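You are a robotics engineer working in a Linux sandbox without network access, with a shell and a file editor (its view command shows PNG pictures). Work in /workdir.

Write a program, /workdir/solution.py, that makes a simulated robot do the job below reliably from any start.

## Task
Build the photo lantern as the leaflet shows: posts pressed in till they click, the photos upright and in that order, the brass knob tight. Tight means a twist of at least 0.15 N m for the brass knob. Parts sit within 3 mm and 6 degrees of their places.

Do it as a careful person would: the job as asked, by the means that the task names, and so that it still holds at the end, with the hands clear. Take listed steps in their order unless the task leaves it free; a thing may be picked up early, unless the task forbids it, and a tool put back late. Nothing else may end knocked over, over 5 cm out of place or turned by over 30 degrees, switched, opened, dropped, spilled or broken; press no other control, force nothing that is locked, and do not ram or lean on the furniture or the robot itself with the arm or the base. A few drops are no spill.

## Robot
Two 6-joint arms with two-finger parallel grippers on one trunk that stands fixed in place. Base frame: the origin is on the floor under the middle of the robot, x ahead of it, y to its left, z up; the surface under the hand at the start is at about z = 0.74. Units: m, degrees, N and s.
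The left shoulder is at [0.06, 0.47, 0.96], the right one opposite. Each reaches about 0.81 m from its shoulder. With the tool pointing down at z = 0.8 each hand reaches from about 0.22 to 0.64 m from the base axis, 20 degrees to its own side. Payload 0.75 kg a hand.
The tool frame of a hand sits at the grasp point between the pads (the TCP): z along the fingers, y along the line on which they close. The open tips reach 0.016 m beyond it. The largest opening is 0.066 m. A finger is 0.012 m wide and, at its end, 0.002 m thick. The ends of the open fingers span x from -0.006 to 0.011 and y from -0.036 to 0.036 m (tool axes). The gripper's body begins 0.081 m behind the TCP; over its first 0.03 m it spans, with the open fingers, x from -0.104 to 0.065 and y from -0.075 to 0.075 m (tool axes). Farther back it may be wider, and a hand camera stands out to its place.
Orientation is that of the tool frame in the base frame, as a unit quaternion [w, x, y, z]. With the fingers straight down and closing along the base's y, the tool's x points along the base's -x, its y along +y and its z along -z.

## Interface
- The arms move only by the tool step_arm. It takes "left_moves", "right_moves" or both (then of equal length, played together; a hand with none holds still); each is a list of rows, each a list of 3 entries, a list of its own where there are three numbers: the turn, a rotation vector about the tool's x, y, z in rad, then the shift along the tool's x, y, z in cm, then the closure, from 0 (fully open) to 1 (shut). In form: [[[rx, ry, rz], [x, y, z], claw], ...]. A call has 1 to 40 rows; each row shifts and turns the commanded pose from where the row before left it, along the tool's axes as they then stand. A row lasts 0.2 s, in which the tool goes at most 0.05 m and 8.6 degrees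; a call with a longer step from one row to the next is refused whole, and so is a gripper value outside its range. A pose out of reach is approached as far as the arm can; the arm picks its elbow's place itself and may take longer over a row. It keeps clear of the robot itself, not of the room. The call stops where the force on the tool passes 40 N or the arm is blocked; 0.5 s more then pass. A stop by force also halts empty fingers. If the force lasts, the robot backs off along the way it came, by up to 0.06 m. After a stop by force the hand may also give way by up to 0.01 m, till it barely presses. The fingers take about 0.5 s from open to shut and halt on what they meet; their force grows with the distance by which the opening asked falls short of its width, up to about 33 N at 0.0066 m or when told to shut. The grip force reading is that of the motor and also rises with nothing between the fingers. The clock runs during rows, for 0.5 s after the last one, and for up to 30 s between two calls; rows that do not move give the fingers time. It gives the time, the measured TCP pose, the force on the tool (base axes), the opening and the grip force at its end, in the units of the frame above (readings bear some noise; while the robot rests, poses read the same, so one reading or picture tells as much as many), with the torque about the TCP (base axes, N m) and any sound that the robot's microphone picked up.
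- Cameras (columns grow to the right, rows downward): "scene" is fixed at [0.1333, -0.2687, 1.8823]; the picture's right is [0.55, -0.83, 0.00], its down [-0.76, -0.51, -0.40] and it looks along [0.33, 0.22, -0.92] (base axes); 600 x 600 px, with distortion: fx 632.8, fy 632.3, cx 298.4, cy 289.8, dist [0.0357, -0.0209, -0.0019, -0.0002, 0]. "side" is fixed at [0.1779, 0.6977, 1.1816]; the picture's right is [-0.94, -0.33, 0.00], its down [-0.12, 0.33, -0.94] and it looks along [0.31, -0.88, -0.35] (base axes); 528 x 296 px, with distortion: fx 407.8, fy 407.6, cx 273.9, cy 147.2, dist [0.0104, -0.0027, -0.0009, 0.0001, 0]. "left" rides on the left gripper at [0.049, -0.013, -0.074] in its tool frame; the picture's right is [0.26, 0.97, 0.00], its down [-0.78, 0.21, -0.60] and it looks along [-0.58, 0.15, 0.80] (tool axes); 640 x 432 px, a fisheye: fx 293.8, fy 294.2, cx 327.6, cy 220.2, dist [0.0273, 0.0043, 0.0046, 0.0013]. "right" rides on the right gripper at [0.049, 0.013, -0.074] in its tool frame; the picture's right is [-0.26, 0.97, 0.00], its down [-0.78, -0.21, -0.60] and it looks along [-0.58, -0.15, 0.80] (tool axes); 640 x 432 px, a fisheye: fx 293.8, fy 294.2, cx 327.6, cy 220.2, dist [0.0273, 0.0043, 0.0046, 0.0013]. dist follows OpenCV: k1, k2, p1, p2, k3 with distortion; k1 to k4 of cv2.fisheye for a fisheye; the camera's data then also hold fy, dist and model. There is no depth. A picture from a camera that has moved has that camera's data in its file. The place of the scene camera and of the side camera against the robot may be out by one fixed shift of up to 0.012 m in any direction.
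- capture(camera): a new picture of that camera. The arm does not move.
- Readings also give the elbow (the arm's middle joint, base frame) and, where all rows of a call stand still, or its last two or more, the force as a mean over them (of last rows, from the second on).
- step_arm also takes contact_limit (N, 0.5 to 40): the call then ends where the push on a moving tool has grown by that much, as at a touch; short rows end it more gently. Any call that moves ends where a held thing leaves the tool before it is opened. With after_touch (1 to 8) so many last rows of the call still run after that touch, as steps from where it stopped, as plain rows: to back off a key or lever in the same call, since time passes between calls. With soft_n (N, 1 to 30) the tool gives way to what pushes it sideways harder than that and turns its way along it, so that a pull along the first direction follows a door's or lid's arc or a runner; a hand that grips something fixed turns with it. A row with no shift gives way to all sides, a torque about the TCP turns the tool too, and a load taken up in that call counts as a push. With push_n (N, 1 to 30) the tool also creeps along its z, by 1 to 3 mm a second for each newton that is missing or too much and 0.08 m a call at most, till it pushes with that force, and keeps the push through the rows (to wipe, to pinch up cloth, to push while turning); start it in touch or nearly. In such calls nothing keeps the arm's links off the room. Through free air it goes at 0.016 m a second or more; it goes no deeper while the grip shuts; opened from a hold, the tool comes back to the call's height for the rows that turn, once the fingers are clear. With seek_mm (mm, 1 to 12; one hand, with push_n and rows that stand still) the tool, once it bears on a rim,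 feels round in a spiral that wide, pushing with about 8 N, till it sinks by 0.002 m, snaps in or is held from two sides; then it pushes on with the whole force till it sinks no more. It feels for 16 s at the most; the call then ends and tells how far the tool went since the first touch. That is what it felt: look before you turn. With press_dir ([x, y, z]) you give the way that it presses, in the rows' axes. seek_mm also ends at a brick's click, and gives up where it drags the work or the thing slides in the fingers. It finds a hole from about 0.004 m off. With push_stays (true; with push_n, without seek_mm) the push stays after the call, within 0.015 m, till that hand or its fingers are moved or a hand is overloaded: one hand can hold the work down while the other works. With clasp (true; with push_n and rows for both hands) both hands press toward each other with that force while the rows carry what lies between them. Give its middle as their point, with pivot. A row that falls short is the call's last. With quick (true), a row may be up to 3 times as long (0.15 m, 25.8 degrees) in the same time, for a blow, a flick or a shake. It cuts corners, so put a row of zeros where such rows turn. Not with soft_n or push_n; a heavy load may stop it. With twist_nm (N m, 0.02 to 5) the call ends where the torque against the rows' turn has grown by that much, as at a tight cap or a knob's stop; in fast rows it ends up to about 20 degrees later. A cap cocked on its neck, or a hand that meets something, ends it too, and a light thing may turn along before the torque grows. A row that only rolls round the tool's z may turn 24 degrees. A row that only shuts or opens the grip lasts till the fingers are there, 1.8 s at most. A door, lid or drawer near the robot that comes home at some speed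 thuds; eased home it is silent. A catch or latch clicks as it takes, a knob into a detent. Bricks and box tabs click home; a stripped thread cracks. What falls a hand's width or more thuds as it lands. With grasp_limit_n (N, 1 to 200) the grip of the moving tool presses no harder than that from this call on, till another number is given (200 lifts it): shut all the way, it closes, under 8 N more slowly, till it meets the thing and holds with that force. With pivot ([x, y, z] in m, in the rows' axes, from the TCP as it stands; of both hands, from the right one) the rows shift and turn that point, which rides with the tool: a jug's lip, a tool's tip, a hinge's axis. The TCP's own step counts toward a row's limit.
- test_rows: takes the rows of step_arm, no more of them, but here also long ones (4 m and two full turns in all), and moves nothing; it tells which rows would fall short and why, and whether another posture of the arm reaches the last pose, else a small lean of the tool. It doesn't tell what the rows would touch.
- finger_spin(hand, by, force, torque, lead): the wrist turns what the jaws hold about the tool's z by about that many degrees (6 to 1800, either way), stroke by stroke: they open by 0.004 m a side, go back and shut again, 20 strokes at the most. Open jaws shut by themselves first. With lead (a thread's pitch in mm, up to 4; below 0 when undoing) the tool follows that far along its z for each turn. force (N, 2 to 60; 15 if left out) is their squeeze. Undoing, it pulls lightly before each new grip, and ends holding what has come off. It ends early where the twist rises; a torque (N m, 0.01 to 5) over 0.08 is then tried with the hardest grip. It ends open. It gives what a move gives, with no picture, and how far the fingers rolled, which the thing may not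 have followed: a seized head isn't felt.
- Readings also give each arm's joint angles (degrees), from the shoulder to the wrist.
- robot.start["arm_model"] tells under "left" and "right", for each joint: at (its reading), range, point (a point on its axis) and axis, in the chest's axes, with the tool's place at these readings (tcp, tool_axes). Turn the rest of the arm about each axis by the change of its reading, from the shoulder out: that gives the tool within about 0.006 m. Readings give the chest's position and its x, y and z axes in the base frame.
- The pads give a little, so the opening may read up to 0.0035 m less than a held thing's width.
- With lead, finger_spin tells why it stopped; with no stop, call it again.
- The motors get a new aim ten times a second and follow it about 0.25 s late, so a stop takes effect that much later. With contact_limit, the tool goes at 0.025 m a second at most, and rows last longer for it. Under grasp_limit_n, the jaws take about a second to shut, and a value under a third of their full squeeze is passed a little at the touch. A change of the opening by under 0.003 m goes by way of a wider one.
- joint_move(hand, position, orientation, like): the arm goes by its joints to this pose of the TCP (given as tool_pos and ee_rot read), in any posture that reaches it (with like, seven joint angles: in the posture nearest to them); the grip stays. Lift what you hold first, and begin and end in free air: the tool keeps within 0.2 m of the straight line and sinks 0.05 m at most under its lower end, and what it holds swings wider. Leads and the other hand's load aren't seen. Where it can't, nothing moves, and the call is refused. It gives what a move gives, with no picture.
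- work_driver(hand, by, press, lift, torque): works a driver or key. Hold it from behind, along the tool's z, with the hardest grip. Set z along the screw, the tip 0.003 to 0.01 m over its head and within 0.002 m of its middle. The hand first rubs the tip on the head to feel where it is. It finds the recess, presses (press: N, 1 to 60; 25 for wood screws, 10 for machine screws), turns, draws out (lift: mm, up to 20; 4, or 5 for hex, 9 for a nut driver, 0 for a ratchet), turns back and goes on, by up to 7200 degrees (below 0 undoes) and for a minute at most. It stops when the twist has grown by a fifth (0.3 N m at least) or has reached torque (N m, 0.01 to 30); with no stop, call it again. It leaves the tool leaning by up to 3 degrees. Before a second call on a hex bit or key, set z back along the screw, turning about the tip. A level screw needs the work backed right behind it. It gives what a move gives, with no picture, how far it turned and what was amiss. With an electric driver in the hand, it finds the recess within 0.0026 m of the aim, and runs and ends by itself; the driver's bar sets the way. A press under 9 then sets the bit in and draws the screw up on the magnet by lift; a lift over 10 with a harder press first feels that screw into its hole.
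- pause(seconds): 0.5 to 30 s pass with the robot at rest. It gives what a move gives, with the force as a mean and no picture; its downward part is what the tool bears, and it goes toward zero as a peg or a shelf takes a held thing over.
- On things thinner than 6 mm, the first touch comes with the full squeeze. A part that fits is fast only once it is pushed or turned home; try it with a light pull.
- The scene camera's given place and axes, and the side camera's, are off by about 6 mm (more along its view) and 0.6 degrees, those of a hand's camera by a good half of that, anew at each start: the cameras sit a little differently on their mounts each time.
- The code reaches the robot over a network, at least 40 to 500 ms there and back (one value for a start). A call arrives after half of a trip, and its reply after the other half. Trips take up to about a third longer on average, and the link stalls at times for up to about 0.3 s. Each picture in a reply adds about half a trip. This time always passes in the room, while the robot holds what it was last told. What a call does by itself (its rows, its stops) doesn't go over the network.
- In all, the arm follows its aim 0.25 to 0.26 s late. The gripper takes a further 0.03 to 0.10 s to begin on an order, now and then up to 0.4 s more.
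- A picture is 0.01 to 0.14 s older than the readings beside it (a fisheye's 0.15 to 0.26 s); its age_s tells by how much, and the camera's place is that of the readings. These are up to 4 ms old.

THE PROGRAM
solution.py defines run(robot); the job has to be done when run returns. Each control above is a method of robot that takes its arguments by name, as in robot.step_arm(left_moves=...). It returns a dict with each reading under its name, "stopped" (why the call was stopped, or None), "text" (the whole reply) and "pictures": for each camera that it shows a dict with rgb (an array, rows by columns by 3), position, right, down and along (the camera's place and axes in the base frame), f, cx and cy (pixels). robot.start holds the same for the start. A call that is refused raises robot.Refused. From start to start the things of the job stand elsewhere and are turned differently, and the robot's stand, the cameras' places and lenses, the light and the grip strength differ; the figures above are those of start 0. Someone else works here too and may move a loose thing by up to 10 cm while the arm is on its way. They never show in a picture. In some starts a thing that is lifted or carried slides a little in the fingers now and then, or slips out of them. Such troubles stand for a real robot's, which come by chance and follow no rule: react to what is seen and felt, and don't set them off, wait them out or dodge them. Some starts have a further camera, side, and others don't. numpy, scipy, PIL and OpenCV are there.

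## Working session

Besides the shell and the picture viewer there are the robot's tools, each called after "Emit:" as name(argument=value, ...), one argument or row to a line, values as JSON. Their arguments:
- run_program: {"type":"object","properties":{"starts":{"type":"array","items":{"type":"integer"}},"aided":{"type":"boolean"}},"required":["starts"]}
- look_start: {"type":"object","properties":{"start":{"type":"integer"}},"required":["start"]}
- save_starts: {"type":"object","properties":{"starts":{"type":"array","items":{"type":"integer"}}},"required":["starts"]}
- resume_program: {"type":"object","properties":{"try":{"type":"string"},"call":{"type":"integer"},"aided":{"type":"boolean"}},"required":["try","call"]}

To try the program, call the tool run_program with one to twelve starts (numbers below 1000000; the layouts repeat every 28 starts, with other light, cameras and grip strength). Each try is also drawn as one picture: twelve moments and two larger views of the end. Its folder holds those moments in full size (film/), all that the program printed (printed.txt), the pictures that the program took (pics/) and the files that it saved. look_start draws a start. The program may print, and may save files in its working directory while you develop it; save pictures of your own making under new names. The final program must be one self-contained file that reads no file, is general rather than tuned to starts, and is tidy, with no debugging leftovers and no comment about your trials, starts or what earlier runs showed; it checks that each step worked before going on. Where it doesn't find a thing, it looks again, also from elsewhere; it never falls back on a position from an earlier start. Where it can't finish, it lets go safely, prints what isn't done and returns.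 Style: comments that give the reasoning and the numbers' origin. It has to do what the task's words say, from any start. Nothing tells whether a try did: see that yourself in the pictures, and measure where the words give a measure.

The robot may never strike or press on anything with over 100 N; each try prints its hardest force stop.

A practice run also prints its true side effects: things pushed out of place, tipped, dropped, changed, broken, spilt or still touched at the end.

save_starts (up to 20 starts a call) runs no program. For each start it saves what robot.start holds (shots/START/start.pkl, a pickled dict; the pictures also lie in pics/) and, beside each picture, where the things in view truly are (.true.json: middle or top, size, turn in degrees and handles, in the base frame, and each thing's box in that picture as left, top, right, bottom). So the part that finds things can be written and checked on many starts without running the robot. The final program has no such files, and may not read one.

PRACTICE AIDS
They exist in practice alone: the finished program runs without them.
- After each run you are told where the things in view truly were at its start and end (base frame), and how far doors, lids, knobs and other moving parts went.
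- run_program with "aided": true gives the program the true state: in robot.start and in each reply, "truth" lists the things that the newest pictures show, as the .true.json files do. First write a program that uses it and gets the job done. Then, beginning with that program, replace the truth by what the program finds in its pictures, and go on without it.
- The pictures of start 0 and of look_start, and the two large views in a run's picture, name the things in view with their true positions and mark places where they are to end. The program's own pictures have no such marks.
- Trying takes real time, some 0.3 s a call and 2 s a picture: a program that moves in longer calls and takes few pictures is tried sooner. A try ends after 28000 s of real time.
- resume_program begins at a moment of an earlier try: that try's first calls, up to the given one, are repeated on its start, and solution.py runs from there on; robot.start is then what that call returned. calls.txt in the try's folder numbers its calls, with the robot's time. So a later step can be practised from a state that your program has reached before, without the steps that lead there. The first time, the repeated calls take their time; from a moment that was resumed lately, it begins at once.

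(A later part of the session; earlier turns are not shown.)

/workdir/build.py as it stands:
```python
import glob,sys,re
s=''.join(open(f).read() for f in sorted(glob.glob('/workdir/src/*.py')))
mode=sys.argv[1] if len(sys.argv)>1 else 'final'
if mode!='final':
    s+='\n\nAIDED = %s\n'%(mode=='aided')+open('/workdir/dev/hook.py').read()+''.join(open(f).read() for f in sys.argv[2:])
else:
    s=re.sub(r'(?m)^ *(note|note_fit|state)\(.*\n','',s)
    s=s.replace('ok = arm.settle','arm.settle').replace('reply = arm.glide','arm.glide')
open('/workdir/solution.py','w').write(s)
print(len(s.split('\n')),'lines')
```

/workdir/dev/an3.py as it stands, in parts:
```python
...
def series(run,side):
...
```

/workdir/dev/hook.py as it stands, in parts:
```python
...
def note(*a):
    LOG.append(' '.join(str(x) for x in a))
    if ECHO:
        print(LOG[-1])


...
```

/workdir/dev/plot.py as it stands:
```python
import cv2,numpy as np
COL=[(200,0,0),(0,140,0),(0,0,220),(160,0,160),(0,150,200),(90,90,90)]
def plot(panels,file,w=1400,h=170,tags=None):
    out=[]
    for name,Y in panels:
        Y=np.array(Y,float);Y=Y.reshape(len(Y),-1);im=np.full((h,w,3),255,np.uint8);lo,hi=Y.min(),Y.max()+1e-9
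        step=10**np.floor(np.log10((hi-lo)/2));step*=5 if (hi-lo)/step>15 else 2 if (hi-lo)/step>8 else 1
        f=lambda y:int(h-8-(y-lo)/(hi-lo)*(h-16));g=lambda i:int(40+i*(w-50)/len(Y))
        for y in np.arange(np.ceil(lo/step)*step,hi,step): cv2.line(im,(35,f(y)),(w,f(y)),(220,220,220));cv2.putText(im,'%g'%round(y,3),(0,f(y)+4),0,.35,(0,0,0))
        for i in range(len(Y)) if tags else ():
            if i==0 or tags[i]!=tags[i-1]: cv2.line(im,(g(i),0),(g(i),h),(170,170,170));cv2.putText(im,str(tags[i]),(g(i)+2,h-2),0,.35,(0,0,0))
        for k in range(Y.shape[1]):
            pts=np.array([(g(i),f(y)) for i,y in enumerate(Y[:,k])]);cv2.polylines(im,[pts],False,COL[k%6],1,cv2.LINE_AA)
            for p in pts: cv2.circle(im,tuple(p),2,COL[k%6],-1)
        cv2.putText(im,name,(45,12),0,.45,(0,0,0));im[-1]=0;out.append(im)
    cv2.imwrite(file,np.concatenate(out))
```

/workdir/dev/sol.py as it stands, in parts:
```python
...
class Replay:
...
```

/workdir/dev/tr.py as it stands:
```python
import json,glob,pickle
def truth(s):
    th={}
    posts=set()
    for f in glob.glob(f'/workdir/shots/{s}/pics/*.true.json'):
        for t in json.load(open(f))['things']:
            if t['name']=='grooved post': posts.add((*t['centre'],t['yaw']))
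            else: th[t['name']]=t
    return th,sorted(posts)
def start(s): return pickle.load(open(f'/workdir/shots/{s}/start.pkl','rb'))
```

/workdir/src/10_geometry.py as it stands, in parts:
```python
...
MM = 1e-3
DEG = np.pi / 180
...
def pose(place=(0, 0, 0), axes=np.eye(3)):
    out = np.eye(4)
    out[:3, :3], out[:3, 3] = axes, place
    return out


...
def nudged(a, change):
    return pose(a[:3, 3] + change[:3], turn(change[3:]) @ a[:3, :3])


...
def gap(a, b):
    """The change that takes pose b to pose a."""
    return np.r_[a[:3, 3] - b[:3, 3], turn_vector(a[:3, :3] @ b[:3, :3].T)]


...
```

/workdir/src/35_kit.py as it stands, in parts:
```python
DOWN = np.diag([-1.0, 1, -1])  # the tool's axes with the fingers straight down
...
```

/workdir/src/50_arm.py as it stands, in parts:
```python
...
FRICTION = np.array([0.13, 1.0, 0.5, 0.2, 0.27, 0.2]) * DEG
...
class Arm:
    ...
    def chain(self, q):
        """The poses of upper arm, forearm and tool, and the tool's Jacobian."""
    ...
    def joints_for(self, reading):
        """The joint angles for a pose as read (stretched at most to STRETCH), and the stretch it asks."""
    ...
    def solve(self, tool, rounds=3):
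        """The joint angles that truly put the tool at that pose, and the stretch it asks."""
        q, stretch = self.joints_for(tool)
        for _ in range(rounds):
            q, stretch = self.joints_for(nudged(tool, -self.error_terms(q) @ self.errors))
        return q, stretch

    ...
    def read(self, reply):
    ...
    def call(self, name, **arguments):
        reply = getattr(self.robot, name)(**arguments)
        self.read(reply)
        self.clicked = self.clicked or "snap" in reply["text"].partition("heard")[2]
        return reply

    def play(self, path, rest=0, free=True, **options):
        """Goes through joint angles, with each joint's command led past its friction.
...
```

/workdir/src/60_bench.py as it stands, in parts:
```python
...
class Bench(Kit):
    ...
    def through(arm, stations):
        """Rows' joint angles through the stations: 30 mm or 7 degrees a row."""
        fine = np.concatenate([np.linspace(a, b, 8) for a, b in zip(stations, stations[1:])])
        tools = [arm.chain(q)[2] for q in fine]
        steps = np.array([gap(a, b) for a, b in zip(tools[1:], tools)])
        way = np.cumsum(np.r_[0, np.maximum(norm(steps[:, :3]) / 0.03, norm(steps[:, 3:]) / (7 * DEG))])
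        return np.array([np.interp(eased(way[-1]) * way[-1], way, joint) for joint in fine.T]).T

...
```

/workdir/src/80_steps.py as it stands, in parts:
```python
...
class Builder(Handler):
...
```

```bash
cd /workdir/dev && export OMP_NUM_THREADS=1 && cat > an8.py <<'E'
from sol import *
from plot import plot
for run in sys.argv[1:]:
    r=Replay(run);a=Arm(r,'right')
    bl=[(' '.join(l.split()[1:-1]),int(l.split()[-1])) for l in open(r.dir+'/log.txt') if l.startswith('BLOCK')]
    P=[];tags=[]
    for (name,lo),(_,hi) in zip(bl,bl[1:]):
        Q=[];T=[];F=[]
        for n in range(lo+2,hi):
            a.read(r.calls[n][3]);Q.append(a.q/DEG);g=gap(a.reading,pose((.4,-.15,.95),DOWN));T.append(np.r_[g[:3]/MM,g[3:]/DEG]);F.append(a.force)
        Q,T,F=np.array(Q),np.array(T),np.array(F)
        for A in(Q,T,F):
            for k in(0,1):A[k::2]-=A[k::2].mean(0)
        print('%-12s'%name,'q',Q.std(0),'T',T.std(0),'F',F.std(0),'dt %.2f'%((r.calls[hi-1][3]['t']-r.calls[lo][3]['t'])/(hi-1-lo)))
        P.append(T);tags+=[name]*len(T)
    P=np.concatenate(P)
    plot([('T%d'%j,P[:,j]) for j in range(6)],'/workdir/tmp/a.png',tags=tags)
E
python3 an8.py 016_start10 016_start0
```

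```text
zero1        q [0.01 0.04 0.03 0.03 0.05 0.01] T [0.13 0.25 0.18 0.06 0.   0.  ] F [0.44 0.62 0.47] dt 0.76
zero5        q [0.01 0.05 0.03 0.   0.04 0.01] T [0.05 0.1  0.31 0.05 0.05 0.  ] F [0.38 0.21 0.42] dt 1.56
tiny         q [0.02 0.02 0.02 0.   0.03 0.01] T [0.07 0.12 0.27 0.   0.   0.  ] F [0.5  0.49 0.36] dt 0.76
0.3mm        q [0.01 0.02 0.03 0.03 0.03 0.01] T [0.13 0.1  0.09 0.06 0.   0.  ] F [0.69 0.62 0.52] dt 0.76
2mm          q [0.02 0.02 0.03 0.03 0.04 0.02] T [0.12 0.09 0.26 0.05 0.   0.  ] F [0.64 0.58 0.59] dt 0.76
30mm         q [0.04 0.08 0.35 0.04 0.21 0.03] T [0.89 0.72 1.44 0.1  0.13 0.04] F [0.77 0.48 0.57] dt 0.76
30mm+3zero   q [0.08 0.06 0.26 0.04 0.15 0.06] T [0.84 0.78 1.24 0.11 0.15 0.07] F [0.47 0.56 0.47] dt 1.36
30mm+tiny    q [0.1  0.05 0.28 0.03 0.16 0.08] T [0.78 0.9  1.3  0.08 0.11 0.05] F [0.58 0.5  0.55] dt 1.36
10x3mm       q [0.02 0.03 0.13 0.03 0.08 0.03] T [0.35 0.34 0.59 0.06 0.08 0.02] F [0.52 0.55 0.49] dt 2.56
30mm limit   q [0.03 0.11 0.34 0.03 0.19 0.04] T [0.82 0.81 1.28 0.12 0.14 0.04] F [0.53 0.63 0.53] dt 1.76
30mm quick   q [0.04 0.06 0.32 0.03 0.2  0.05] T [0.69 0.82 1.72 0.13 0.14 0.04] F [0.6  0.62 0.54] dt 0.76
30mm pivot   q [0.07 0.06 0.21 0.04 0.16 0.03] T [0.6  0.85 0.76 0.11 0.14 0.06] F [0.37 0.49 0.49] dt 0.76
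zero1        q [0.01 0.04 0.01 0.03 0.02 0.04] T [0.05 0.14 0.3  0.   0.05 0.05] F [0.36 0.56 0.47] dt 0.83
zero5        q [0.01 0.02 0.02 0.   0.02 0.01] T [0.09 0.08 0.22 0.   0.   0.  ] F [0.44 0.53 0.23] dt 1.64
tiny         q [0.01 0.03 0.01 0.02 0.02 0.01] T [0.   0.05 0.24 0.03 0.   0.  ] F [0.49 0.49 0.54] dt 0.84
0.3mm        q [0.01 0.04 0.12 0.03 0.07 0.04] T [0.28 0.2  0.33 0.   0.06 0.05] F [0.87 0.76 0.64] dt 0.85
2mm          q [0.03 0.04 0.03 0.02 0.07 0.03] T [0.14 0.31 0.27 0.03 0.05 0.05] F [0.87 0.94 0.57] dt 0.83
30mm         q [0.14 0.1  0.49 0.04 0.27 0.17] T [1.25 1.46 2.2  0.16 0.18 0.07] F [0.64 0.64 0.46] dt 0.84
30mm+3zero   q [0.07 0.12 0.49 0.04 0.3  0.06] T [1.   1.24 2.4  0.18 0.19 0.05] F [0.82 0.64 0.48] dt 1.44
30mm+tiny    q [0.16 0.09 0.37 0.03 0.22 0.19] T [1.45 1.08 1.84 0.16 0.16 0.06] F [0.72 0.68 0.43] dt 1.44
10x3mm       q [0.02 0.05 0.21 0.04 0.13 0.04] T [0.4  0.48 0.99 0.08 0.09 0.03] F [0.65 0.61 0.43] dt 2.64
30mm limit   q [0.14 0.07 0.29 0.03 0.2  0.15] T [0.91 1.12 1.24 0.14 0.12 0.05] F [0.7  0.6  0.58] dt 1.84
30mm quick   q [0.12 0.25 0.56 0.03 0.26 0.12] T [1.87 1.11 1.71 0.17 0.2  0.05] F [0.54 0.69 0.44] dt 0.85
30mm pivot   q [0.12 0.17 0.23 0.03 0.25 0.13] T [0.86 0.77 2.12 0.14 0.16 0.06] F [0.61 0.64 0.5 ] dt 0.83
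```

View /workdir/tmp/a.png

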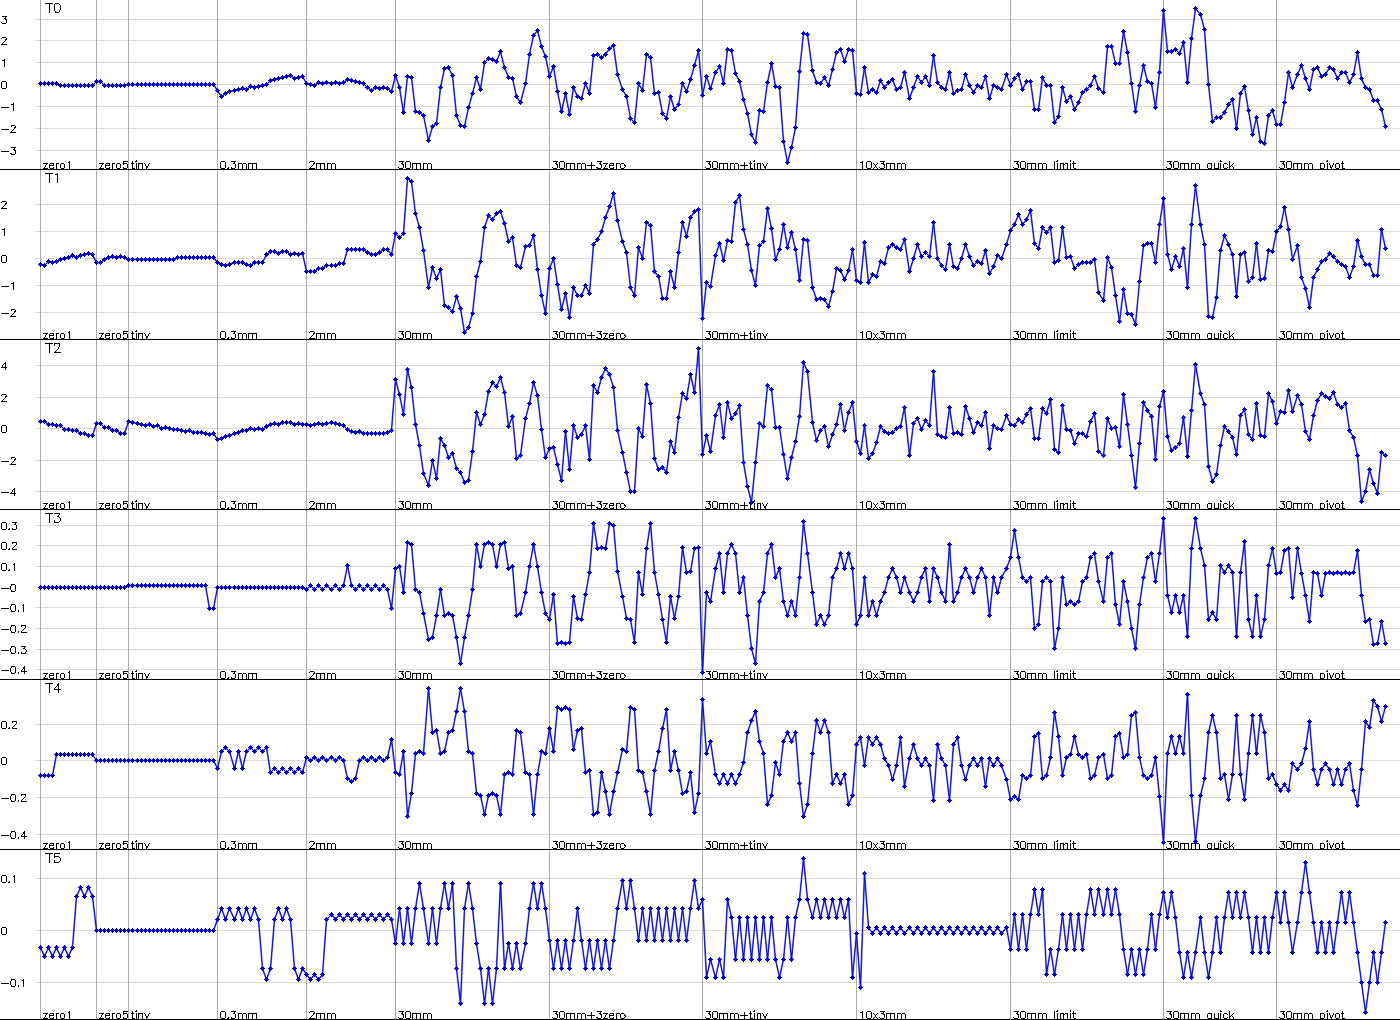

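```bash
cd /workdir && cat > tmp/exp.py <<'E'


def _run(robot):
    b = Builder(robot); a = b.right
    a.play(b.through(a, [a.q, a.solve(pose((.40, -.15, .95), DOWN))[0]]), rest=1)
    u = np.array([.5, -.5, .707])
    def block(name, steps, n=18, rot=None):
        note('BLOCK', name, robot.n + 1)
        for i in range(n):
            s = 1 - 2 * (i % 2)
            a.call('step_arm', right_moves=[[[0., 0, 0], (u * s * x / 10).tolist(), 0] if rot is None else [(np.array(rot) * s * x * DEG).tolist(), [0., 0, 0], 0] for x in steps])
    block('30', [30], 30)
    block('3x10', [10] * 3, 24)
    block('6x5', [5] * 6)
    block('15x2', [2] * 15)
    block('30x1', [1] * 30, 12)
    block('geo.8', 6.2 * .8 ** np.arange(15))
    block('geo.7', 9.3 * .7 ** np.arange(10))
    block('20+10x1', [20] + [1] * 10)
    block('27+10x.3', [27] + [.3] * 10)
    block('27+3x1', [27] + [1] * 3)
    block('25+w+5x1', [25] + [.3, -.3] * 5 + [1] * 5)
    block('rot4', [4], 24, (.6, .6, .5))
    block('rot4x1', [1] * 4, 18, (.6, .6, .5))
    block('rot12x.3', [1 / 3] * 12, 14, (.6, .6, .5))
    note('BLOCK end', robot.n + 1)
E
python3 build.py aided tmp/exp.py
```

```text
2212 lines
```

Emit:
run_program(
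  starts=[0,1,4],
  aided=true,
)

```text
start 0: the program ran to its end; ended at 641 s after 267 calls; force stops 0; side effects: none; picture: runs/017_start0/film.png
truly, at the start (base frame, m): weighted lantern base middle [0.547, -0.025, 0.764], turned -47.0 degrees; flameless votive middle [0.59, -0.426, 0.773], turned -114.0 degrees; spring photo middle [0.492, 0.115, 0.799], turned -90.0 degrees; summer photo middle [0.607, 0.24, 0.799], turned -90.0 degrees; autumn photo middle [0.492, 0.24, 0.799], turned -90.0 degrees; winter photo middle [0.607, 0.115, 0.799], turned -90.0 degrees; roof deck middle [0.366, 0.113, 0.78], turned 75.0 degrees; pitched roof middle [0.37, -0.245, 0.766], turned -90.0 degrees; roof cowl middle [0.412, -0.377, 0.755], turned -135.0 degrees; grooved post middle [0.605, -0.16, 0.812], turned -90.0 degrees; grooved post middle [0.605, -0.22, 0.812], turned -90.0 degrees; grooved post middle [0.605, -0.28, 0.812], turned -90.0 degrees; grooved post middle [0.605, -0.34, 0.812], turned -90.0 degrees; brass knob middle [0.39, -0.153, 0.759], turned 114.0 degrees; lantern project board middle [0.47, -0.035, 0.751], turned -90.0 degrees; yellow baby t-shirt middle [0.553, -0.928, 0.765], its own corners (two of the hem, then the upper outer ends) [[0.509, -0.907, 0.746], [0.541, -0.911, 0.747], [0.491, -0.898, 0.748], [0.584, -0.982, 0.746]], the middle of its top edge [0.561, -0.859, 0.747], 28% lying open
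truly, at the end (base frame, m): weighted lantern base middle [0.547, -0.025, 0.764], turned -47.0 degrees; flameless votive middle [0.59, -0.426, 0.773], turned -114.0 degrees; spring photo middle [0.492, 0.115, 0.799], turned -90.0 degrees; summer photo middle [0.607, 0.24, 0.799], turned -90.0 degrees; autumn photo middle [0.492, 0.24, 0.799], turned -90.0 degrees; winter photo middle [0.607, 0.115, 0.799], turned -90.0 degrees; roof deck middle [0.366, 0.113, 0.78], turned 75.0 degrees; pitched roof middle [0.37, -0.245, 0.766], turned -90.0 degrees; roof cowl middle [0.412, -0.377, 0.755], turned -135.0 degrees; grooved post middle [0.605, -0.16, 0.812], turned -90.0 degrees; grooved post middle [0.605, -0.22, 0.812], turned -90.0 degrees; grooved post middle [0.605, -0.28, 0.812], turned -90.0 degrees; grooved post middle [0.605, -0.34, 0.812], turned -90.0 degrees; brass knob middle [0.39, -0.153, 0.759], turned 114.0 degrees; lantern project board middle [0.47, -0.035, 0.751], turned -90.0 degrees; lantern leaflet middle [0.776, -0.011, 0.873], turned -95.0 degrees
real 594 cpu 3

start 1: the program ran to its end; ended at 729 s after 267 calls; force stops 0; side effects: none; picture: runs/017_start1/film.png
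truly, at the start (base frame, m): weighted lantern base middle [0.565, 0.069, 0.764], turned -91.0 degrees; flameless votive middle [0.477, -0.267, 0.782], turned -44.0 degrees; spring photo middle [0.477, 0.215, 0.799], turned -89.0 degrees; summer photo middle [0.59, 0.341, 0.799], turned -89.0 degrees; autumn photo middle [0.475, 0.34, 0.799], turned -89.0 degrees; winter photo middle [0.592, 0.216, 0.799], turned -89.0 degrees; roof deck middle [0.382, 0.324, 0.78], turned 66.0 degrees; pitched roof middle [0.342, -0.056, 0.766], turned 171.0 degrees; roof cowl middle [0.4, -0.203, 0.755], turned -12.0 degrees; grooved post middle [0.593, -0.059, 0.812], turned -89.0 degrees; grooved post middle [0.593, -0.119, 0.812], turned -89.0 degrees; grooved post middle [0.594, -0.179, 0.812], turned -89.0 degrees; grooved post middle [0.595, -0.239, 0.812], turned -89.0 degrees; brass knob middle [0.482, -0.123, 0.759], turned 85.0 degrees; lantern project board middle [0.456, 0.064, 0.751], turned -89.0 degrees
truly, at the end (base frame, m): weighted lantern base middle [0.565, 0.069, 0.764], turned -91.0 degrees; flameless votive middle [0.477, -0.267, 0.782], turned -44.0 degrees; spring photo middle [0.477, 0.215, 0.799], turned -89.0 degrees; summer photo middle [0.59, 0.341, 0.799], turned -89.0 degrees; autumn photo middle [0.475, 0.34, 0.799], turned -89.0 degrees; winter photo middle [0.592, 0.216, 0.799], turned -89.0 degrees; roof deck middle [0.382, 0.324, 0.78], turned 66.0 degrees; pitched roof middle [0.342, -0.056, 0.766], turned 171.0 degrees; roof cowl middle [0.4, -0.203, 0.755], turned -12.0 degrees; grooved post middle [0.593, -0.059, 0.812], turned -89.0 degrees; grooved post middle [0.593, -0.119, 0.812], turned -89.0 degrees; grooved post middle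 [0.594, -0.179, 0.812], turned -89.0 degrees; grooved post middle [0.595, -0.239, 0.812], turned -89.0 degrees; brass knob middle [0.482, -0.123, 0.759], turned 85.0 degrees; lantern project board middle [0.456, 0.064, 0.751], turned -89.0 degrees; lantern leaflet middle [0.761, -0.019, 0.873], turned -88.0 degrees
real 639 cpu 3

start 4: the program ran to its end; ended at 625 s after 267 calls; force stops 0; side effects: none; picture: runs/017_start4/film.png
truly, at the start (base frame, m): weighted lantern base middle [0.38, -0.016, 0.764], turned 157.0 degrees; flameless votive middle [0.55, -0.132, 0.782], turned -4.0 degrees; spring photo middle [0.485, 0.162, 0.799], turned -89.0 degrees; summer photo middle [0.598, 0.289, 0.799], turned -89.0 degrees; autumn photo middle [0.483, 0.287, 0.799], turned -89.0 degrees; winter photo middle [0.6, 0.164, 0.799], turned -89.0 degrees; roof deck middle [0.343, 0.175, 0.78], turned -7.0 degrees; pitched roof middle [0.368, -0.2, 0.766], turned -89.0 degrees; roof cowl middle [0.587, -0.016, 0.755], turned -175.0 degrees; grooved post middle [0.602, -0.111, 0.812], turned -89.0 degrees; grooved post middle [0.603, -0.171, 0.812], turned -89.0 degrees; grooved post middle [0.604, -0.231, 0.812], turned -89.0 degrees; grooved post middle [0.605, -0.291, 0.812], turned -89.0 degrees; brass knob middle [0.359, -0.304, 0.759], turned 119.0 degrees; lantern project board middle [0.465, 0.012, 0.751], turned -89.0 degrees; yellow baby t-shirt middle [0.553, -0.878, 0.765], its own corners (two of the hem, then the upper outer ends) [[0.509, -0.857, 0.746], [0.541, -0.861, 0.747], [0.491, -0.848, 0.748], [0.584, -0.932, 0.746]], the middle of its top edge [0.561, -0.809, 0.747], 28% lying open
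truly, at the end (base frame, m): weighted lantern base middle [0.38, -0.016, 0.764], turned 157.0 degrees; flameless votive middle [0.55, -0.132, 0.782], turned -4.0 degrees; spring photo middle [0.485, 0.162, 0.799], turned -89.0 degrees; summer photo middle [0.598, 0.289, 0.799], turned -89.0 degrees; autumn photo middle [0.483, 0.287, 0.799], turned -89.0 degrees; winter photo middle [0.6, 0.164, 0.799], turned -89.0 degrees; roof deck middle [0.343, 0.175, 0.78], turned -7.0 degrees; pitched roof middle [0.368, -0.2, 0.766], turned -89.0 degrees; roof cowl middle [0.587, -0.016, 0.755], turned -175.0 degrees; grooved post middle [0.602, -0.111, 0.812], turned -89.0 degrees; grooved post middle [0.603, -0.171, 0.812], turned -89.0 degrees; grooved post middle [0.604, -0.231, 0.812], turned -89.0 degrees; grooved post middle [0.605, -0.291, 0.812], turned -89.0 degrees; brass knob middle [0.359, -0.304, 0.759], turned 119.0 degrees; lantern project board middle [0.465, 0.012, 0.751], turned -89.0 degrees; lantern leaflet middle [0.774, 0.0, 0.873], turned -89.0 degrees
real 577 cpu 4
```

```bash
cd /workdir/dev && export OMP_NUM_THREADS=1 && python3 an8.py 017_start0 017_start1 017_start4 | sort -s -k1,1
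```

```text
15x2         q [0.02 0.09 0.18 0.03 0.12 0.05] T [0.36 0.33 0.51 0.03 0.04 0.04] F [0.47 0.48 0.35] dt 3.64
15x2         q [0.02 0.12 0.21 0.03 0.12 0.02] T [0.46 0.47 0.53 0.03 0.04 0.  ] F [0.25 0.34 0.49] dt 3.98
15x2         q [0.01 0.07 0.12 0.01 0.08 0.05] T [0.3  0.18 0.41 0.   0.03 0.05] F [0.49 0.48 0.26] dt 3.58
20+10x1      q [0.01 0.1  0.15 0.02 0.11 0.06] T [0.37 0.34 0.58 0.04 0.04 0.07] F [0.38 0.44 0.48] dt 2.84
20+10x1      q [0.02 0.08 0.11 0.02 0.06 0.02] T [0.33 0.3  0.32 0.04 0.   0.  ] F [0.42 0.42 0.48] dt 3.19
20+10x1      q [0.01 0.06 0.08 0.   0.06 0.04] T [0.22 0.18 0.38 0.   0.   0.04] F [0.46 0.54 0.34] dt 2.78
25+w+5x1     q [0.03 0.11 0.14 0.02 0.11 0.06] T [0.38 0.37 0.67 0.04 0.04 0.08] F [0.39 0.41 0.42] dt 3.84
25+w+5x1     q [0.03 0.12 0.2  0.03 0.08 0.03] T [0.48 0.49 0.4  0.05 0.04 0.03] F [0.37 0.56 0.42] dt 4.20
25+w+5x1     q [0.03 0.1  0.18 0.02 0.1  0.04] T [0.42 0.4  0.37 0.03 0.   0.04] F [0.44 0.49 0.4 ] dt 3.78
27+10x.3     q [0.02 0.06 0.11 0.02 0.06 0.04] T [0.31 0.31 0.48 0.04 0.05 0.04] F [0.78 0.56 0.67] dt 2.84
27+10x.3     q [0.02 0.09 0.17 0.03 0.13 0.03] T [0.33 0.38 0.8  0.07 0.06 0.04] F [0.62 0.55 0.53] dt 3.17
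27+10x.3     q [0.03 0.06 0.13 0.04 0.1  0.05] T [0.32 0.33 0.4  0.05 0.05 0.04] F [0.53 0.42 0.45] dt 2.78
27+3x1       q [0.06 0.11 0.16 0.02 0.09 0.09] T [0.51 0.48 0.63 0.04 0.03 0.06] F [0.41 0.34 0.49] dt 1.44
27+3x1       q [0.02 0.07 0.14 0.03 0.1  0.03] T [0.3  0.26 0.52 0.04 0.04 0.  ] F [0.54 0.32 0.42] dt 1.79
27+3x1       q [0.02 0.09 0.13 0.02 0.08 0.02] T [0.36 0.28 0.49 0.04 0.03 0.  ] F [0.58 0.3  0.5 ] dt 1.38
30           q [0.07 0.3  0.44 0.04 0.26 0.09] T [1.31 0.86 1.36 0.05 0.04 0.05] F [0.57 0.46 0.58] dt 0.84
30           q [0.09 0.24 0.41 0.1  0.23 0.09] T [0.95 1.1  1.21 0.11 0.05 0.04] F [0.54 0.51 0.56] dt 1.18
30           q [0.04 0.19 0.3  0.02 0.2  0.07] T [0.68 0.71 1.03 0.04 0.   0.06] F [0.46 0.32 0.6 ] dt 0.79
30x1         q [0.02 0.09 0.13 0.02 0.1  0.05] T [0.29 0.25 0.45 0.04 0.03 0.05] F [0.33 0.51 0.3 ] dt 6.65
30x1         q [0.02 0.11 0.18 0.03 0.1  0.02] T [0.4  0.46 0.42 0.04 0.03 0.  ] F [0.54 0.27 0.3 ] dt 6.97
30x1         q [0.02 0.05 0.1  0.03 0.08 0.04] T [0.21 0.22 0.36 0.03 0.03 0.04] F [0.4  0.32 0.47] dt 6.58
3x10         q [0.04 0.14 0.24 0.02 0.15 0.07] T [0.58 0.53 0.72 0.   0.04 0.07] F [0.5  0.52 0.46] dt 1.24
3x10         q [0.02 0.14 0.2  0.03 0.1  0.02] T [0.5  0.52 0.52 0.03 0.03 0.  ] F [0.51 0.43 0.41] dt 1.59
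3x10         q [0.01 0.13 0.22 0.02 0.11 0.05] T [0.49 0.5  0.47 0.02 0.   0.05] F [0.62 0.37 0.35] dt 1.18
6x5          q [0.02 0.1  0.17 0.02 0.1  0.05] T [0.46 0.3  0.49 0.   0.04 0.04] F [0.39 0.49 0.43] dt 1.84
6x5          q [0.02 0.1  0.21 0.02 0.16 0.02] T [0.42 0.39 0.76 0.03 0.04 0.  ] F [0.41 0.48 0.35] dt 2.20
6x5          q [0.01 0.07 0.14 0.02 0.08 0.01] T [0.3  0.26 0.35 0.03 0.   0.  ] F [0.39 0.46 0.43] dt 1.78
geo.7        q [0.04 0.1  0.18 0.03 0.12 0.07] T [0.39 0.38 0.35 0.04 0.05 0.05] F [0.37 0.52 0.49] dt 2.64
geo.7        q [0.02 0.11 0.11 0.02 0.04 0.02] T [0.34 0.32 0.41 0.03 0.03 0.  ] F [0.64 0.38 0.43] dt 2.98
geo.7        q [0.01 0.07 0.14 0.   0.09 0.02] T [0.34 0.29 0.45 0.03 0.03 0.03] F [0.51 0.6  0.63] dt 2.58
geo.8        q [0.02 0.07 0.16 0.03 0.12 0.07] T [0.34 0.25 0.41 0.05 0.06 0.07] F [0.4  0.59 0.6 ] dt 3.64
geo.8        q [0.03 0.07 0.1  0.03 0.06 0.02] T [0.22 0.32 0.25 0.05 0.04 0.  ] F [0.86 0.53 0.44] dt 3.99
geo.8        q [0.02 0.06 0.11 0.03 0.07 0.04] T [0.27 0.28 0.28 0.03 0.04 0.04] F [0.55 0.48 0.45] dt 3.58
rot12x.3     q [0.03 0.09 0.22 0.05 0.15 0.13] T [0.47 0.42 0.77 0.09 0.08 0.13] F [0.64 0.54 0.29] dt 3.05
rot12x.3     q [0.02 0.09 0.12 0.07 0.1  0.12] T [0.39 0.23 0.45 0.09 0.08 0.11] F [0.43 0.41 0.55] dt 3.37
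rot12x.3     q [0.03 0.11 0.19 0.08 0.17 0.13] T [0.31 0.46 0.34 0.08 0.1  0.13] F [0.66 0.66 0.43] dt 3.01
rot4         q [0.02 0.11 0.2  0.08 0.18 0.11] T [0.43 0.31 0.65 0.1  0.08 0.11] F [0.45 0.65 0.49] dt 0.86
rot4         q [0.02 0.1  0.15 0.03 0.11 0.13] T [0.33 0.36 0.34 0.07 0.05 0.14] F [0.48 0.5  0.43] dt 1.20
rot4         q [0.02 0.12 0.15 0.06 0.14 0.14] T [0.31 0.35 0.48 0.1  0.11 0.13] F [0.31 0.45 0.35] dt 0.80
rot4x1       q [0.01 0.05 0.16 0.04 0.14 0.08] T [0.28 0.32 0.78 0.09 0.08 0.08] F [0.54 0.48 0.53] dt 1.45
rot4x1       q [0.03 0.14 0.26 0.06 0.24 0.1 ] T [0.27 0.39 0.61 0.13 0.08 0.09] F [0.73 0.57 0.5 ] dt 1.79
rot4x1       q [0.02 0.14 0.19 0.04 0.21 0.16] T [0.23 0.28 0.38 0.12 0.12 0.15] F [0.54 0.59 0.66] dt 1.38
```

```bash
cd /workdir/dev && export OMP_NUM_THREADS=1 && cat > an9.py <<'E'
from an3 import *
import re
for run in sys.argv[1:]:
    log=open('/workdir/runs/%s/log.txt'%run).read()
    sinks={int(m) for m in re.findall(r'#(\d+) sink',log)};sinks|={s+k for s in sinks for k in(1,2)}
    for side in('right','left'):
        a,T0,q0,out=series(run,side);T0=a.chain(q0)[2]
        out=[o for o in out if o[1]=='step_arm']
        Q=np.array([o[3] for o in out]);dq=np.diff(np.r_[[q0],Q],axis=0)
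        G=np.array([a.chain(q)[3][2] for q in Q])
        big=(abs(dq)>.5*DEG)&(np.array([2<o[5]<14 and o[0] not in sinks for o in out]))[:,None]
        Ji=np.array([np.linalg.inv(a.chain(q)[3]) for q in Q]);S=np.sqrt(np.einsum('nij,j->ni',Ji**2,np.r_[[.45*MM]*3,[.1*DEG]*3]**2))/DEG
        def lead(x): return np.array([a.joints_for(nudged(T0,x)@o[2])[0] for o in out])-Q
        def res(x): return (lead(x[:6])/DEG-x[6:12]*G-x[12:18]*np.sign(dq)-x[18:24])*big
        s=least_squares(lambda x:np.r_[(res(x)/S).ravel(),x[18:24]/[.02,1,.5,.02,.1,.02],x[6:12]/3],np.r_[np.zeros(12),FRICTION/DEG,np.zeros(6)],loss='soft_l1')
        x=s.x;T=nudged(T0,x[:6]);R=res(x)/S
        print(run[4:],side[0],'d0',(x[:3]/MM).round(1),x[3:6]/DEG,'rot0',gap(T0,pose(axes=DOWN))[3:]/DEG,'g',x[7:11].round(1),'c',x[19:21],'fr',x[12:18],'res',np.array([np.median(abs(R[big[:,j],j]))*1.48 for j in range(6)]).round(1))
E
python3 an9.py 015_start0 015_start4 015_start6 015_start10 015_start9 015_start1
```

```text
start0 r d0 [-2.7 -2.7  8.3] [-0.89 -0.71 -0.62] rot0 [1.51 1.5  0.  ] g [3.6 0.7 2.3 0.6] c [ 0.51 -0.22] fr [0.76 1.2  0.53 0.13 0.2  0.18] res [1.6 2.  1.  1.5 1.6 1.1]
start0 l d0 [-2.7  0.3 12.4] [-1.03 -0.88  0.02] rot0 [ 0.59  0.37 -0.12] g [ 1.9  0.4  3.3 -2. ] c [-1.14  0.04] fr [ 0.16  1.3   0.39 -0.03  0.17 -0.02] res [2.  1.2 1.2 0.9 1.5 1.3]
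start4 r d0 [0.8 0.7 4. ] [-0.24 -1.07  0.11] rot0 [ 1.29  1.53 -0.  ] g [3.  1.6 0.6 2.7] c [ 0.11 -0.01] fr [-0.01  1.16  0.47  0.03  0.27 -0.01] res [0.6 1.5 1.3 0.9 0.8 1.6]
start4 l d0 [ 1.3 -0.2 10.5] [-1.25 -0.97  0.27] rot0 [ 0.57  0.34 -0.01] g [3.1 2.3 4.5 0.7] c [-0.17  0.24] fr [0.18 0.97 0.4  0.17 0.29 0.2 ] res [1.4 1.4 1.2 1.8 1.8 1.2]
start6 r d0 [-4.3 -6.2  6.6] [-0.69 -0.71 -1.23] rot0 [1.15 1.71 0.01] g [ 2.4  2.1  1.3 -1.8] c [-0.02  0.11] fr [1.12 1.23 0.38 0.08 0.2  0.03] res [1.  1.3 1.2 1.  1.7 0.7]
start6 l d0 [ 2.8 -0.5 12.5] [-1.03 -1.12  0.07] rot0 [ 0.46  0.47 -0.  ] g [ 0.2  3.2  5.1 -6.7] c [-1.58  0.17] fr [ 0.1   1.16  0.45  0.09  0.34 -0.02] res [1.2 1.4 1.1 1.1 1.1 1.8]
start10 r d0 [-0.7 -1.4  7.6] [ 0.59 -0.86 -0.09] rot0 [-0.37  0.5   0.12] g [ 2.9 -3.   2.4  1.8] c [ 0.   -1.47] fr [0.27 1.21 0.42 0.14 0.12 0.14] res [2.1 1.9 1.5 1.7 1.6 1.7]
start10 l d0 [-1.   1.5  7.2] [-0.64 -0.36 -0.01] rot0 [ 0.58  0.47 -0.01] g [ 2.8  1.3 -0.5 -3.5] c [-0.06  0.39] fr [0.16 1.15 0.4  0.1  0.19 0.14] res [1.3 1.2 1.1 1.1 1.3 1.8]
start9 r d0 [-0.8 -0.5  7. ] [-0.73 -0.78 -0.15] rot0 [ 1.59  1.5  -0.01] g [ 3.  -0.8 -1.2  1.7] c [-0.05 -0.59] fr [0.06 1.3  0.33 0.04 0.19 0.17] res [0.6 1.  1.6 0.7 1.7 1.6]
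start9 l d0 [-0.8  0.8  8.4] [-0.8  -0.63  0.13] rot0 [ 0.48  0.48 -0.12] g [2.5 0.6 3.1 2.2] c [-0.36  0.16] fr [0.13 1.14 0.4  0.13 0.27 0.15] res [0.6 0.7 1.4 1.  1.2 0.7]
start1 r d0 [-13.1   9.7  12. ] [ 1.35 -0.84  1.98] rot0 [-0.58  0.35  0.01] g [2.1 1.4 0.3 0.9] c [-0.48  0.1 ] fr [-1.94  1.15  0.42  0.09  0.19  0.05] res [2.1 2.3 0.7 0.6 1.2 0.9]
start1 l d0 [ 1.6 -2.8  7.4] [-0.67 -0.93  0.29] rot0 [ 0.43  0.45 -0.12] g [ 1.1  5.7 -0.5  0.3] c [-0.82  1.21] fr [ 0.14  1.04  0.24 -0.1   0.21  0.02] res [2.  2.2 1.8 0.9 1.3 1.6]
```

```bash
cd /workdir && grep -h -B5 -A4 "deck isn't" runs/015_start6/log.txt runs/015_start1/log.txt | cut -c1-200; echo; grep -h -B9 -A6 "TROUBLE.*photo" runs/015_start4/log.txt | cut -c1-200; echo; grep -h -m2 -B6 -A2 "TROUBLE" runs/015_start9/log.txt | cut -c1-200; grep SLID runs/015_start{1,4,6,9,10}/log.txt | cut -c1-220
```

```text
   found base 0.43 [321.  22. 749.]
PART deck 0.02
TAKE deck ('left', 0) 406
   travel left None 0 0.0 20 [0.03 0.02]
  #408 t648 look l [-1.   0.2 -0.5] [ 0.1  0.1 -0.1] 0.46 dec:0.07/221 DEC=0.14/197 1.0s
TROUBLE 409 fit the deck the deck isn't where it was
   travel left None 0 0.0 20 [0.03 0.03]
   found deck 0.56 [367. 191. 749.]
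PART deck 0.03
TAKE deck ('left', 0) 414
--
   found base 0.57 [357. -11. 749.]
PART deck 0.33
TAKE deck ('left', 10) 549
   travel left None 0 0.0 17 [0.03 0.02]
  #551 t1108 look l [-0.4  0.3 -0.6] [ 0.1  0.  -0. ] 0.42 dec:0.08/209 DEC=0.15/224 1.2s
TROUBLE 552 fit the deck the deck isn't where it was
   travel left None 0 0.0 17 [0.01 0.03]
   found deck 0.62 [363. 277. 749.]
PART deck 0.31
TAKE deck ('left', 10) 556

   travel right 0 0 0.0 35 [0.02 0.03]
   travel left None 0 0.0 21 [0.03 0.03]
  #191 t318 look l [-5.7  3.4 -3.2] [ 0.  -1.4  1.3] 0.66  GRE=0.79/155 1.5s
  #195 t324 look l [ 0.4 -0.3  0.3] [-0.1 -0.  -0. ] 0.66  GRE=0.74/209 1.1s
   width 0.0029
  #200 t331 look l [ 0.2 -0.   1.2] [-0.  0.  0.] GRE=0.75/149 0.70  1.0s
BRING green photo 11.7 0.0
   travel left 0 0 0.0 14 [0.01 0.01]
  #203 t337 look l [ 1.7 -1.2 -5.1] [ 0.2 -0.2  0.1] GRE=0.77/148 0.16 boa:0.12/582 pos:0.25/71 pos:0.26/151 roo:0.25/60 1.2s
TROUBLE 204 fit the green photo the left hand's picture doesn't show what it should
  #208 t343 look l [-0.3  5.9  0.1] [-0.4 -0.4  0.7] GRE=0.77/149 0.62  1.1s
BRING green photo 0.11 0.0
   travel left 0 0 0.0 14 [0.03 0.01]
  #211 t349 look l [ 2.2 -7.1  2.4] [-0.1  0.1 -0.6] GRE=0.76/149 0.61  1.2s
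  #217 t356 look l [-0.3  0.2 -0.5] [0. 0. 0.] GRE=0.77/149 0.64  1.0s
   #221 settled True [ 1.1 -0.4 15.7] [ 0.   0.1 -0.3] [-4.8  2.  -0.1] 
--
   #435 sink 67.7 [ 1.6 -0.1 69.7] [-0.2 -0.1  0.1] [-0.2 -1.5  1.9] 
   #436 sink 52.7 [ 1.8 -0.5 55. ] [-0.2 -0.1  0. ] [ 0.1 -1.3  2.2] 
   #437 sink 37.7 [ 1.2 -1.1 40.2] [-0.4  0.1  0. ] [ 2.1 -1.6  1. ] 
   #438 sink 22.7 [ 2.  -1.  23.3] [-0.2  0.   0.2] [1.4 0.5 1.9] 
   #439 sink 7.7 [ 1.9 -1.1  9.5] [-0.1  0.1  0.1] [ 1.5 -0.2  2. ] 
   #440 sink -5.9 [ 1.9 -1.3 -1.1] [-0.1  0.1  0.1] [0.5 1.4 3.8] 
  #442 t649 look l [-0.6 -1.2  1. ] [ 0.2  0.  -0.1] WHI=0.47/6 0.56 pos:0.33/227 BAS=0.58/906 1.5s
  #447 t656 look l [-0.4  0.5 -0.2] [-0.  -0.  -0.2] 0.60  WHI=0.60/53 1.2s
RELEASED [ 5.83 -1.28  0.36] 0.6
TROUBLE 448 fit the white photo the white photo isn't in its seat
PART white photo 0.19
TAKE white photo ('right', 10) 450
   travel left None 0 0.0 31 [0.02 0.03]
   travel right None 0 0.0 28 [0.03 0.03]
  #453 t674 look r [0.9 1.2 1.1] [ 0.3  0.1 -0.1] 0.57 gre:0.35/69 WHI=0.67/89 1.0s
  #456 t679 look r [-0.3 -0.3 -0.7] [-0.1  0.1  0.1] 0.56 bas:0.15/25 pos:0.32/64 vot:0.34/60 gre:0.33/65 ora:0.09/35 WHI=0.69/167 1.0s

  #369 t576 look l [ 0.4 -0.4  0.2] [-0.  0. -0.] 0.56 blu:0.37/36 DEC=0.60/310 0.9s
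   width 0.0191
  #376 t584 look l [-0.  -0.3  0. ] [-0.1 -0.  -0.1] DEC=0.60/304 0.55  0.9s
BRING deck 0.03 0.0
   travel left 0.04 0 0.0 22 [0.02 0.02]
  #379 t591 look l [-0.2  0.1 -0.1] [-0.   0.  -0.1] DEC=0.64/306 0.57  BAS=0.00/3 1.1s
TROUBLE 380 fit the deck the base isn't where it was
  #384 t598 look l [-0.2 -0.3  0.6] [-0.1  0.1 -0.1] DEC=0.65/306 0.59  0.9s
BRING deck 0.09 0.0
   travel left 0 0 0.0 20 [0.03 0.02]
  #387 t605 look l [-0.2  0.2 -0.1] [-0.  0. -0.] DEC=0.61/304 0.30 boa:0.31/651 0.8s
TROUBLE 388 fit the deck the left hand's picture doesn't show what it should
  #392 t612 look l [ 0.3 -0.2  0.5] [-0. -0. -0.] DEC=0.64/305 0.27 boa:0.28/590 1.1s
TROUBLE 393 fit the deck the left hand's picture doesn't show what it should
runs/015_start1/log.txt:  #339 t693 look l [ 0.7  0.5 -0.1] [-0.  -0.1  0. ] BLU=0.68/84 0.62  BAS=0.62/632 1.4s SLID [-0.   0.3  2.2] [ 0.2 -1.3 -0. ]
runs/015_start4/log.txt:  #342 t515 look l [-0.4 -0.4  0.3] [ 0.1 -0.  -0.3] BLU=0.64/76 0.62 vot:0.37/72 BAS=0.61/624 1.4s SLID [-1.2 -0.1 -0. ] [ 0.3 -2.6  0.3]
runs/015_start4/log.txt:  #379 t570 look l [-0.2 -0.8  0.3] [ 0.1 -0.2  0. ] ORA=0.70/65 0.62 vot:0.34/60 BAS=0.60/798 1.5s SLID [-1.9 -0.3 -0.6] [ 0.2 -1.   0.4]
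runs/015_start4/log.txt:  #464 t692 look r [0.4 0.  0.3] [-0.  -0.1 -0.2] WHI=0.64/139 0.57  1.1s SLID [ 4.7 -0.1 -0.2] [-0.2  0.7  0.2]
runs/015_start6/log.txt:  #238 t395 look l [-0.5 -0.2  0.1] [-0.  -0.1 -0.1] GRE=0.65/34 0.63 bas:0.40/86 vot:0.33/71 BAS=0.58/605 1.5s SLID [-3.8 -4.2  4.1] [-2.3  1.4 -0.1]
runs/015_start6/log.txt:  #345 t549 look l [ 0.4 -0.3  1.1] [-0.1  0.   0.1] WHI=0.62/126 0.56  BAS=0.62/438 1.4s SLID [-0.3  0.6  5. ] [0.3 0.6 0.1]
runs/015_start6/log.txt:  #366 t576 look l [ 0.1 -0.1  0. ] [-0. -0. -0.] WHI=0.75/61 0.57 pos:0.38/148 vot:0.32/42 gre:0.25/31 BAS=0.50/834 1.6s SLID [-2.1 -0.1 -0.7] [ 0.3 -2.3  0.3]
runs/015_start9/log.txt:  #45 t104 look r [0.3 0.3 1. ] [ 0.  -0.1  0. ] POS=0.69/273 0.75  1.3s SLID [-0.3 -0.9  0.2] [-1.3 -2.5 -0.3]
runs/015_start9/log.txt:  #231 t376 look l [ 0.1 -0.3  0.5] [ 0.1 -0.   0.1] GRE=0.51/36 0.59 vot:0.40/82 BAS=0.62/738 1.4s SLID [-4.6 -0.6  0.8] [-0.1  2.3  0.2]
runs/015_start9/log.txt:  #276 t438 look l [ 0.1 -0.1  0.2] [-0.   0.  -0.1] BLU=0.68/82 0.57 vot:0.29/70 BAS=0.57/641 1.5s SLID [-0.7  0.3  1.1] [-0.1 -2.9  0.1]
runs/015_start10/log.txt:  #166 t292 look r [ 0.4 -0.2  0.8] [ 0.1 -0.1 -0.1] VOT=0.48/147 0.64  0.9s SLID [-3.3 -0.1  0.8] [-0.   1.1  0. ]
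runs/015_start10/log.txt:  #196 t345 look l [ 0.5 -0.5  0.5] [-0.1 -0.1  0. ] VOT=0.64/132 0.62  1.1s SLID [-1.2  0.7  1.5] [ 0.5  1.8 -0. ]
runs/015_start10/log.txt:  #348 t571 look l [ 0.2  0.1 -0.1] [ 0.1 -0.  -0.1] ORA=0.74/88 0.57 vot:0.33/68 BAS=0.53/664 1.4s SLID [-1.   0.3  2.1] [ 0.1 -1.3  0.1]
```

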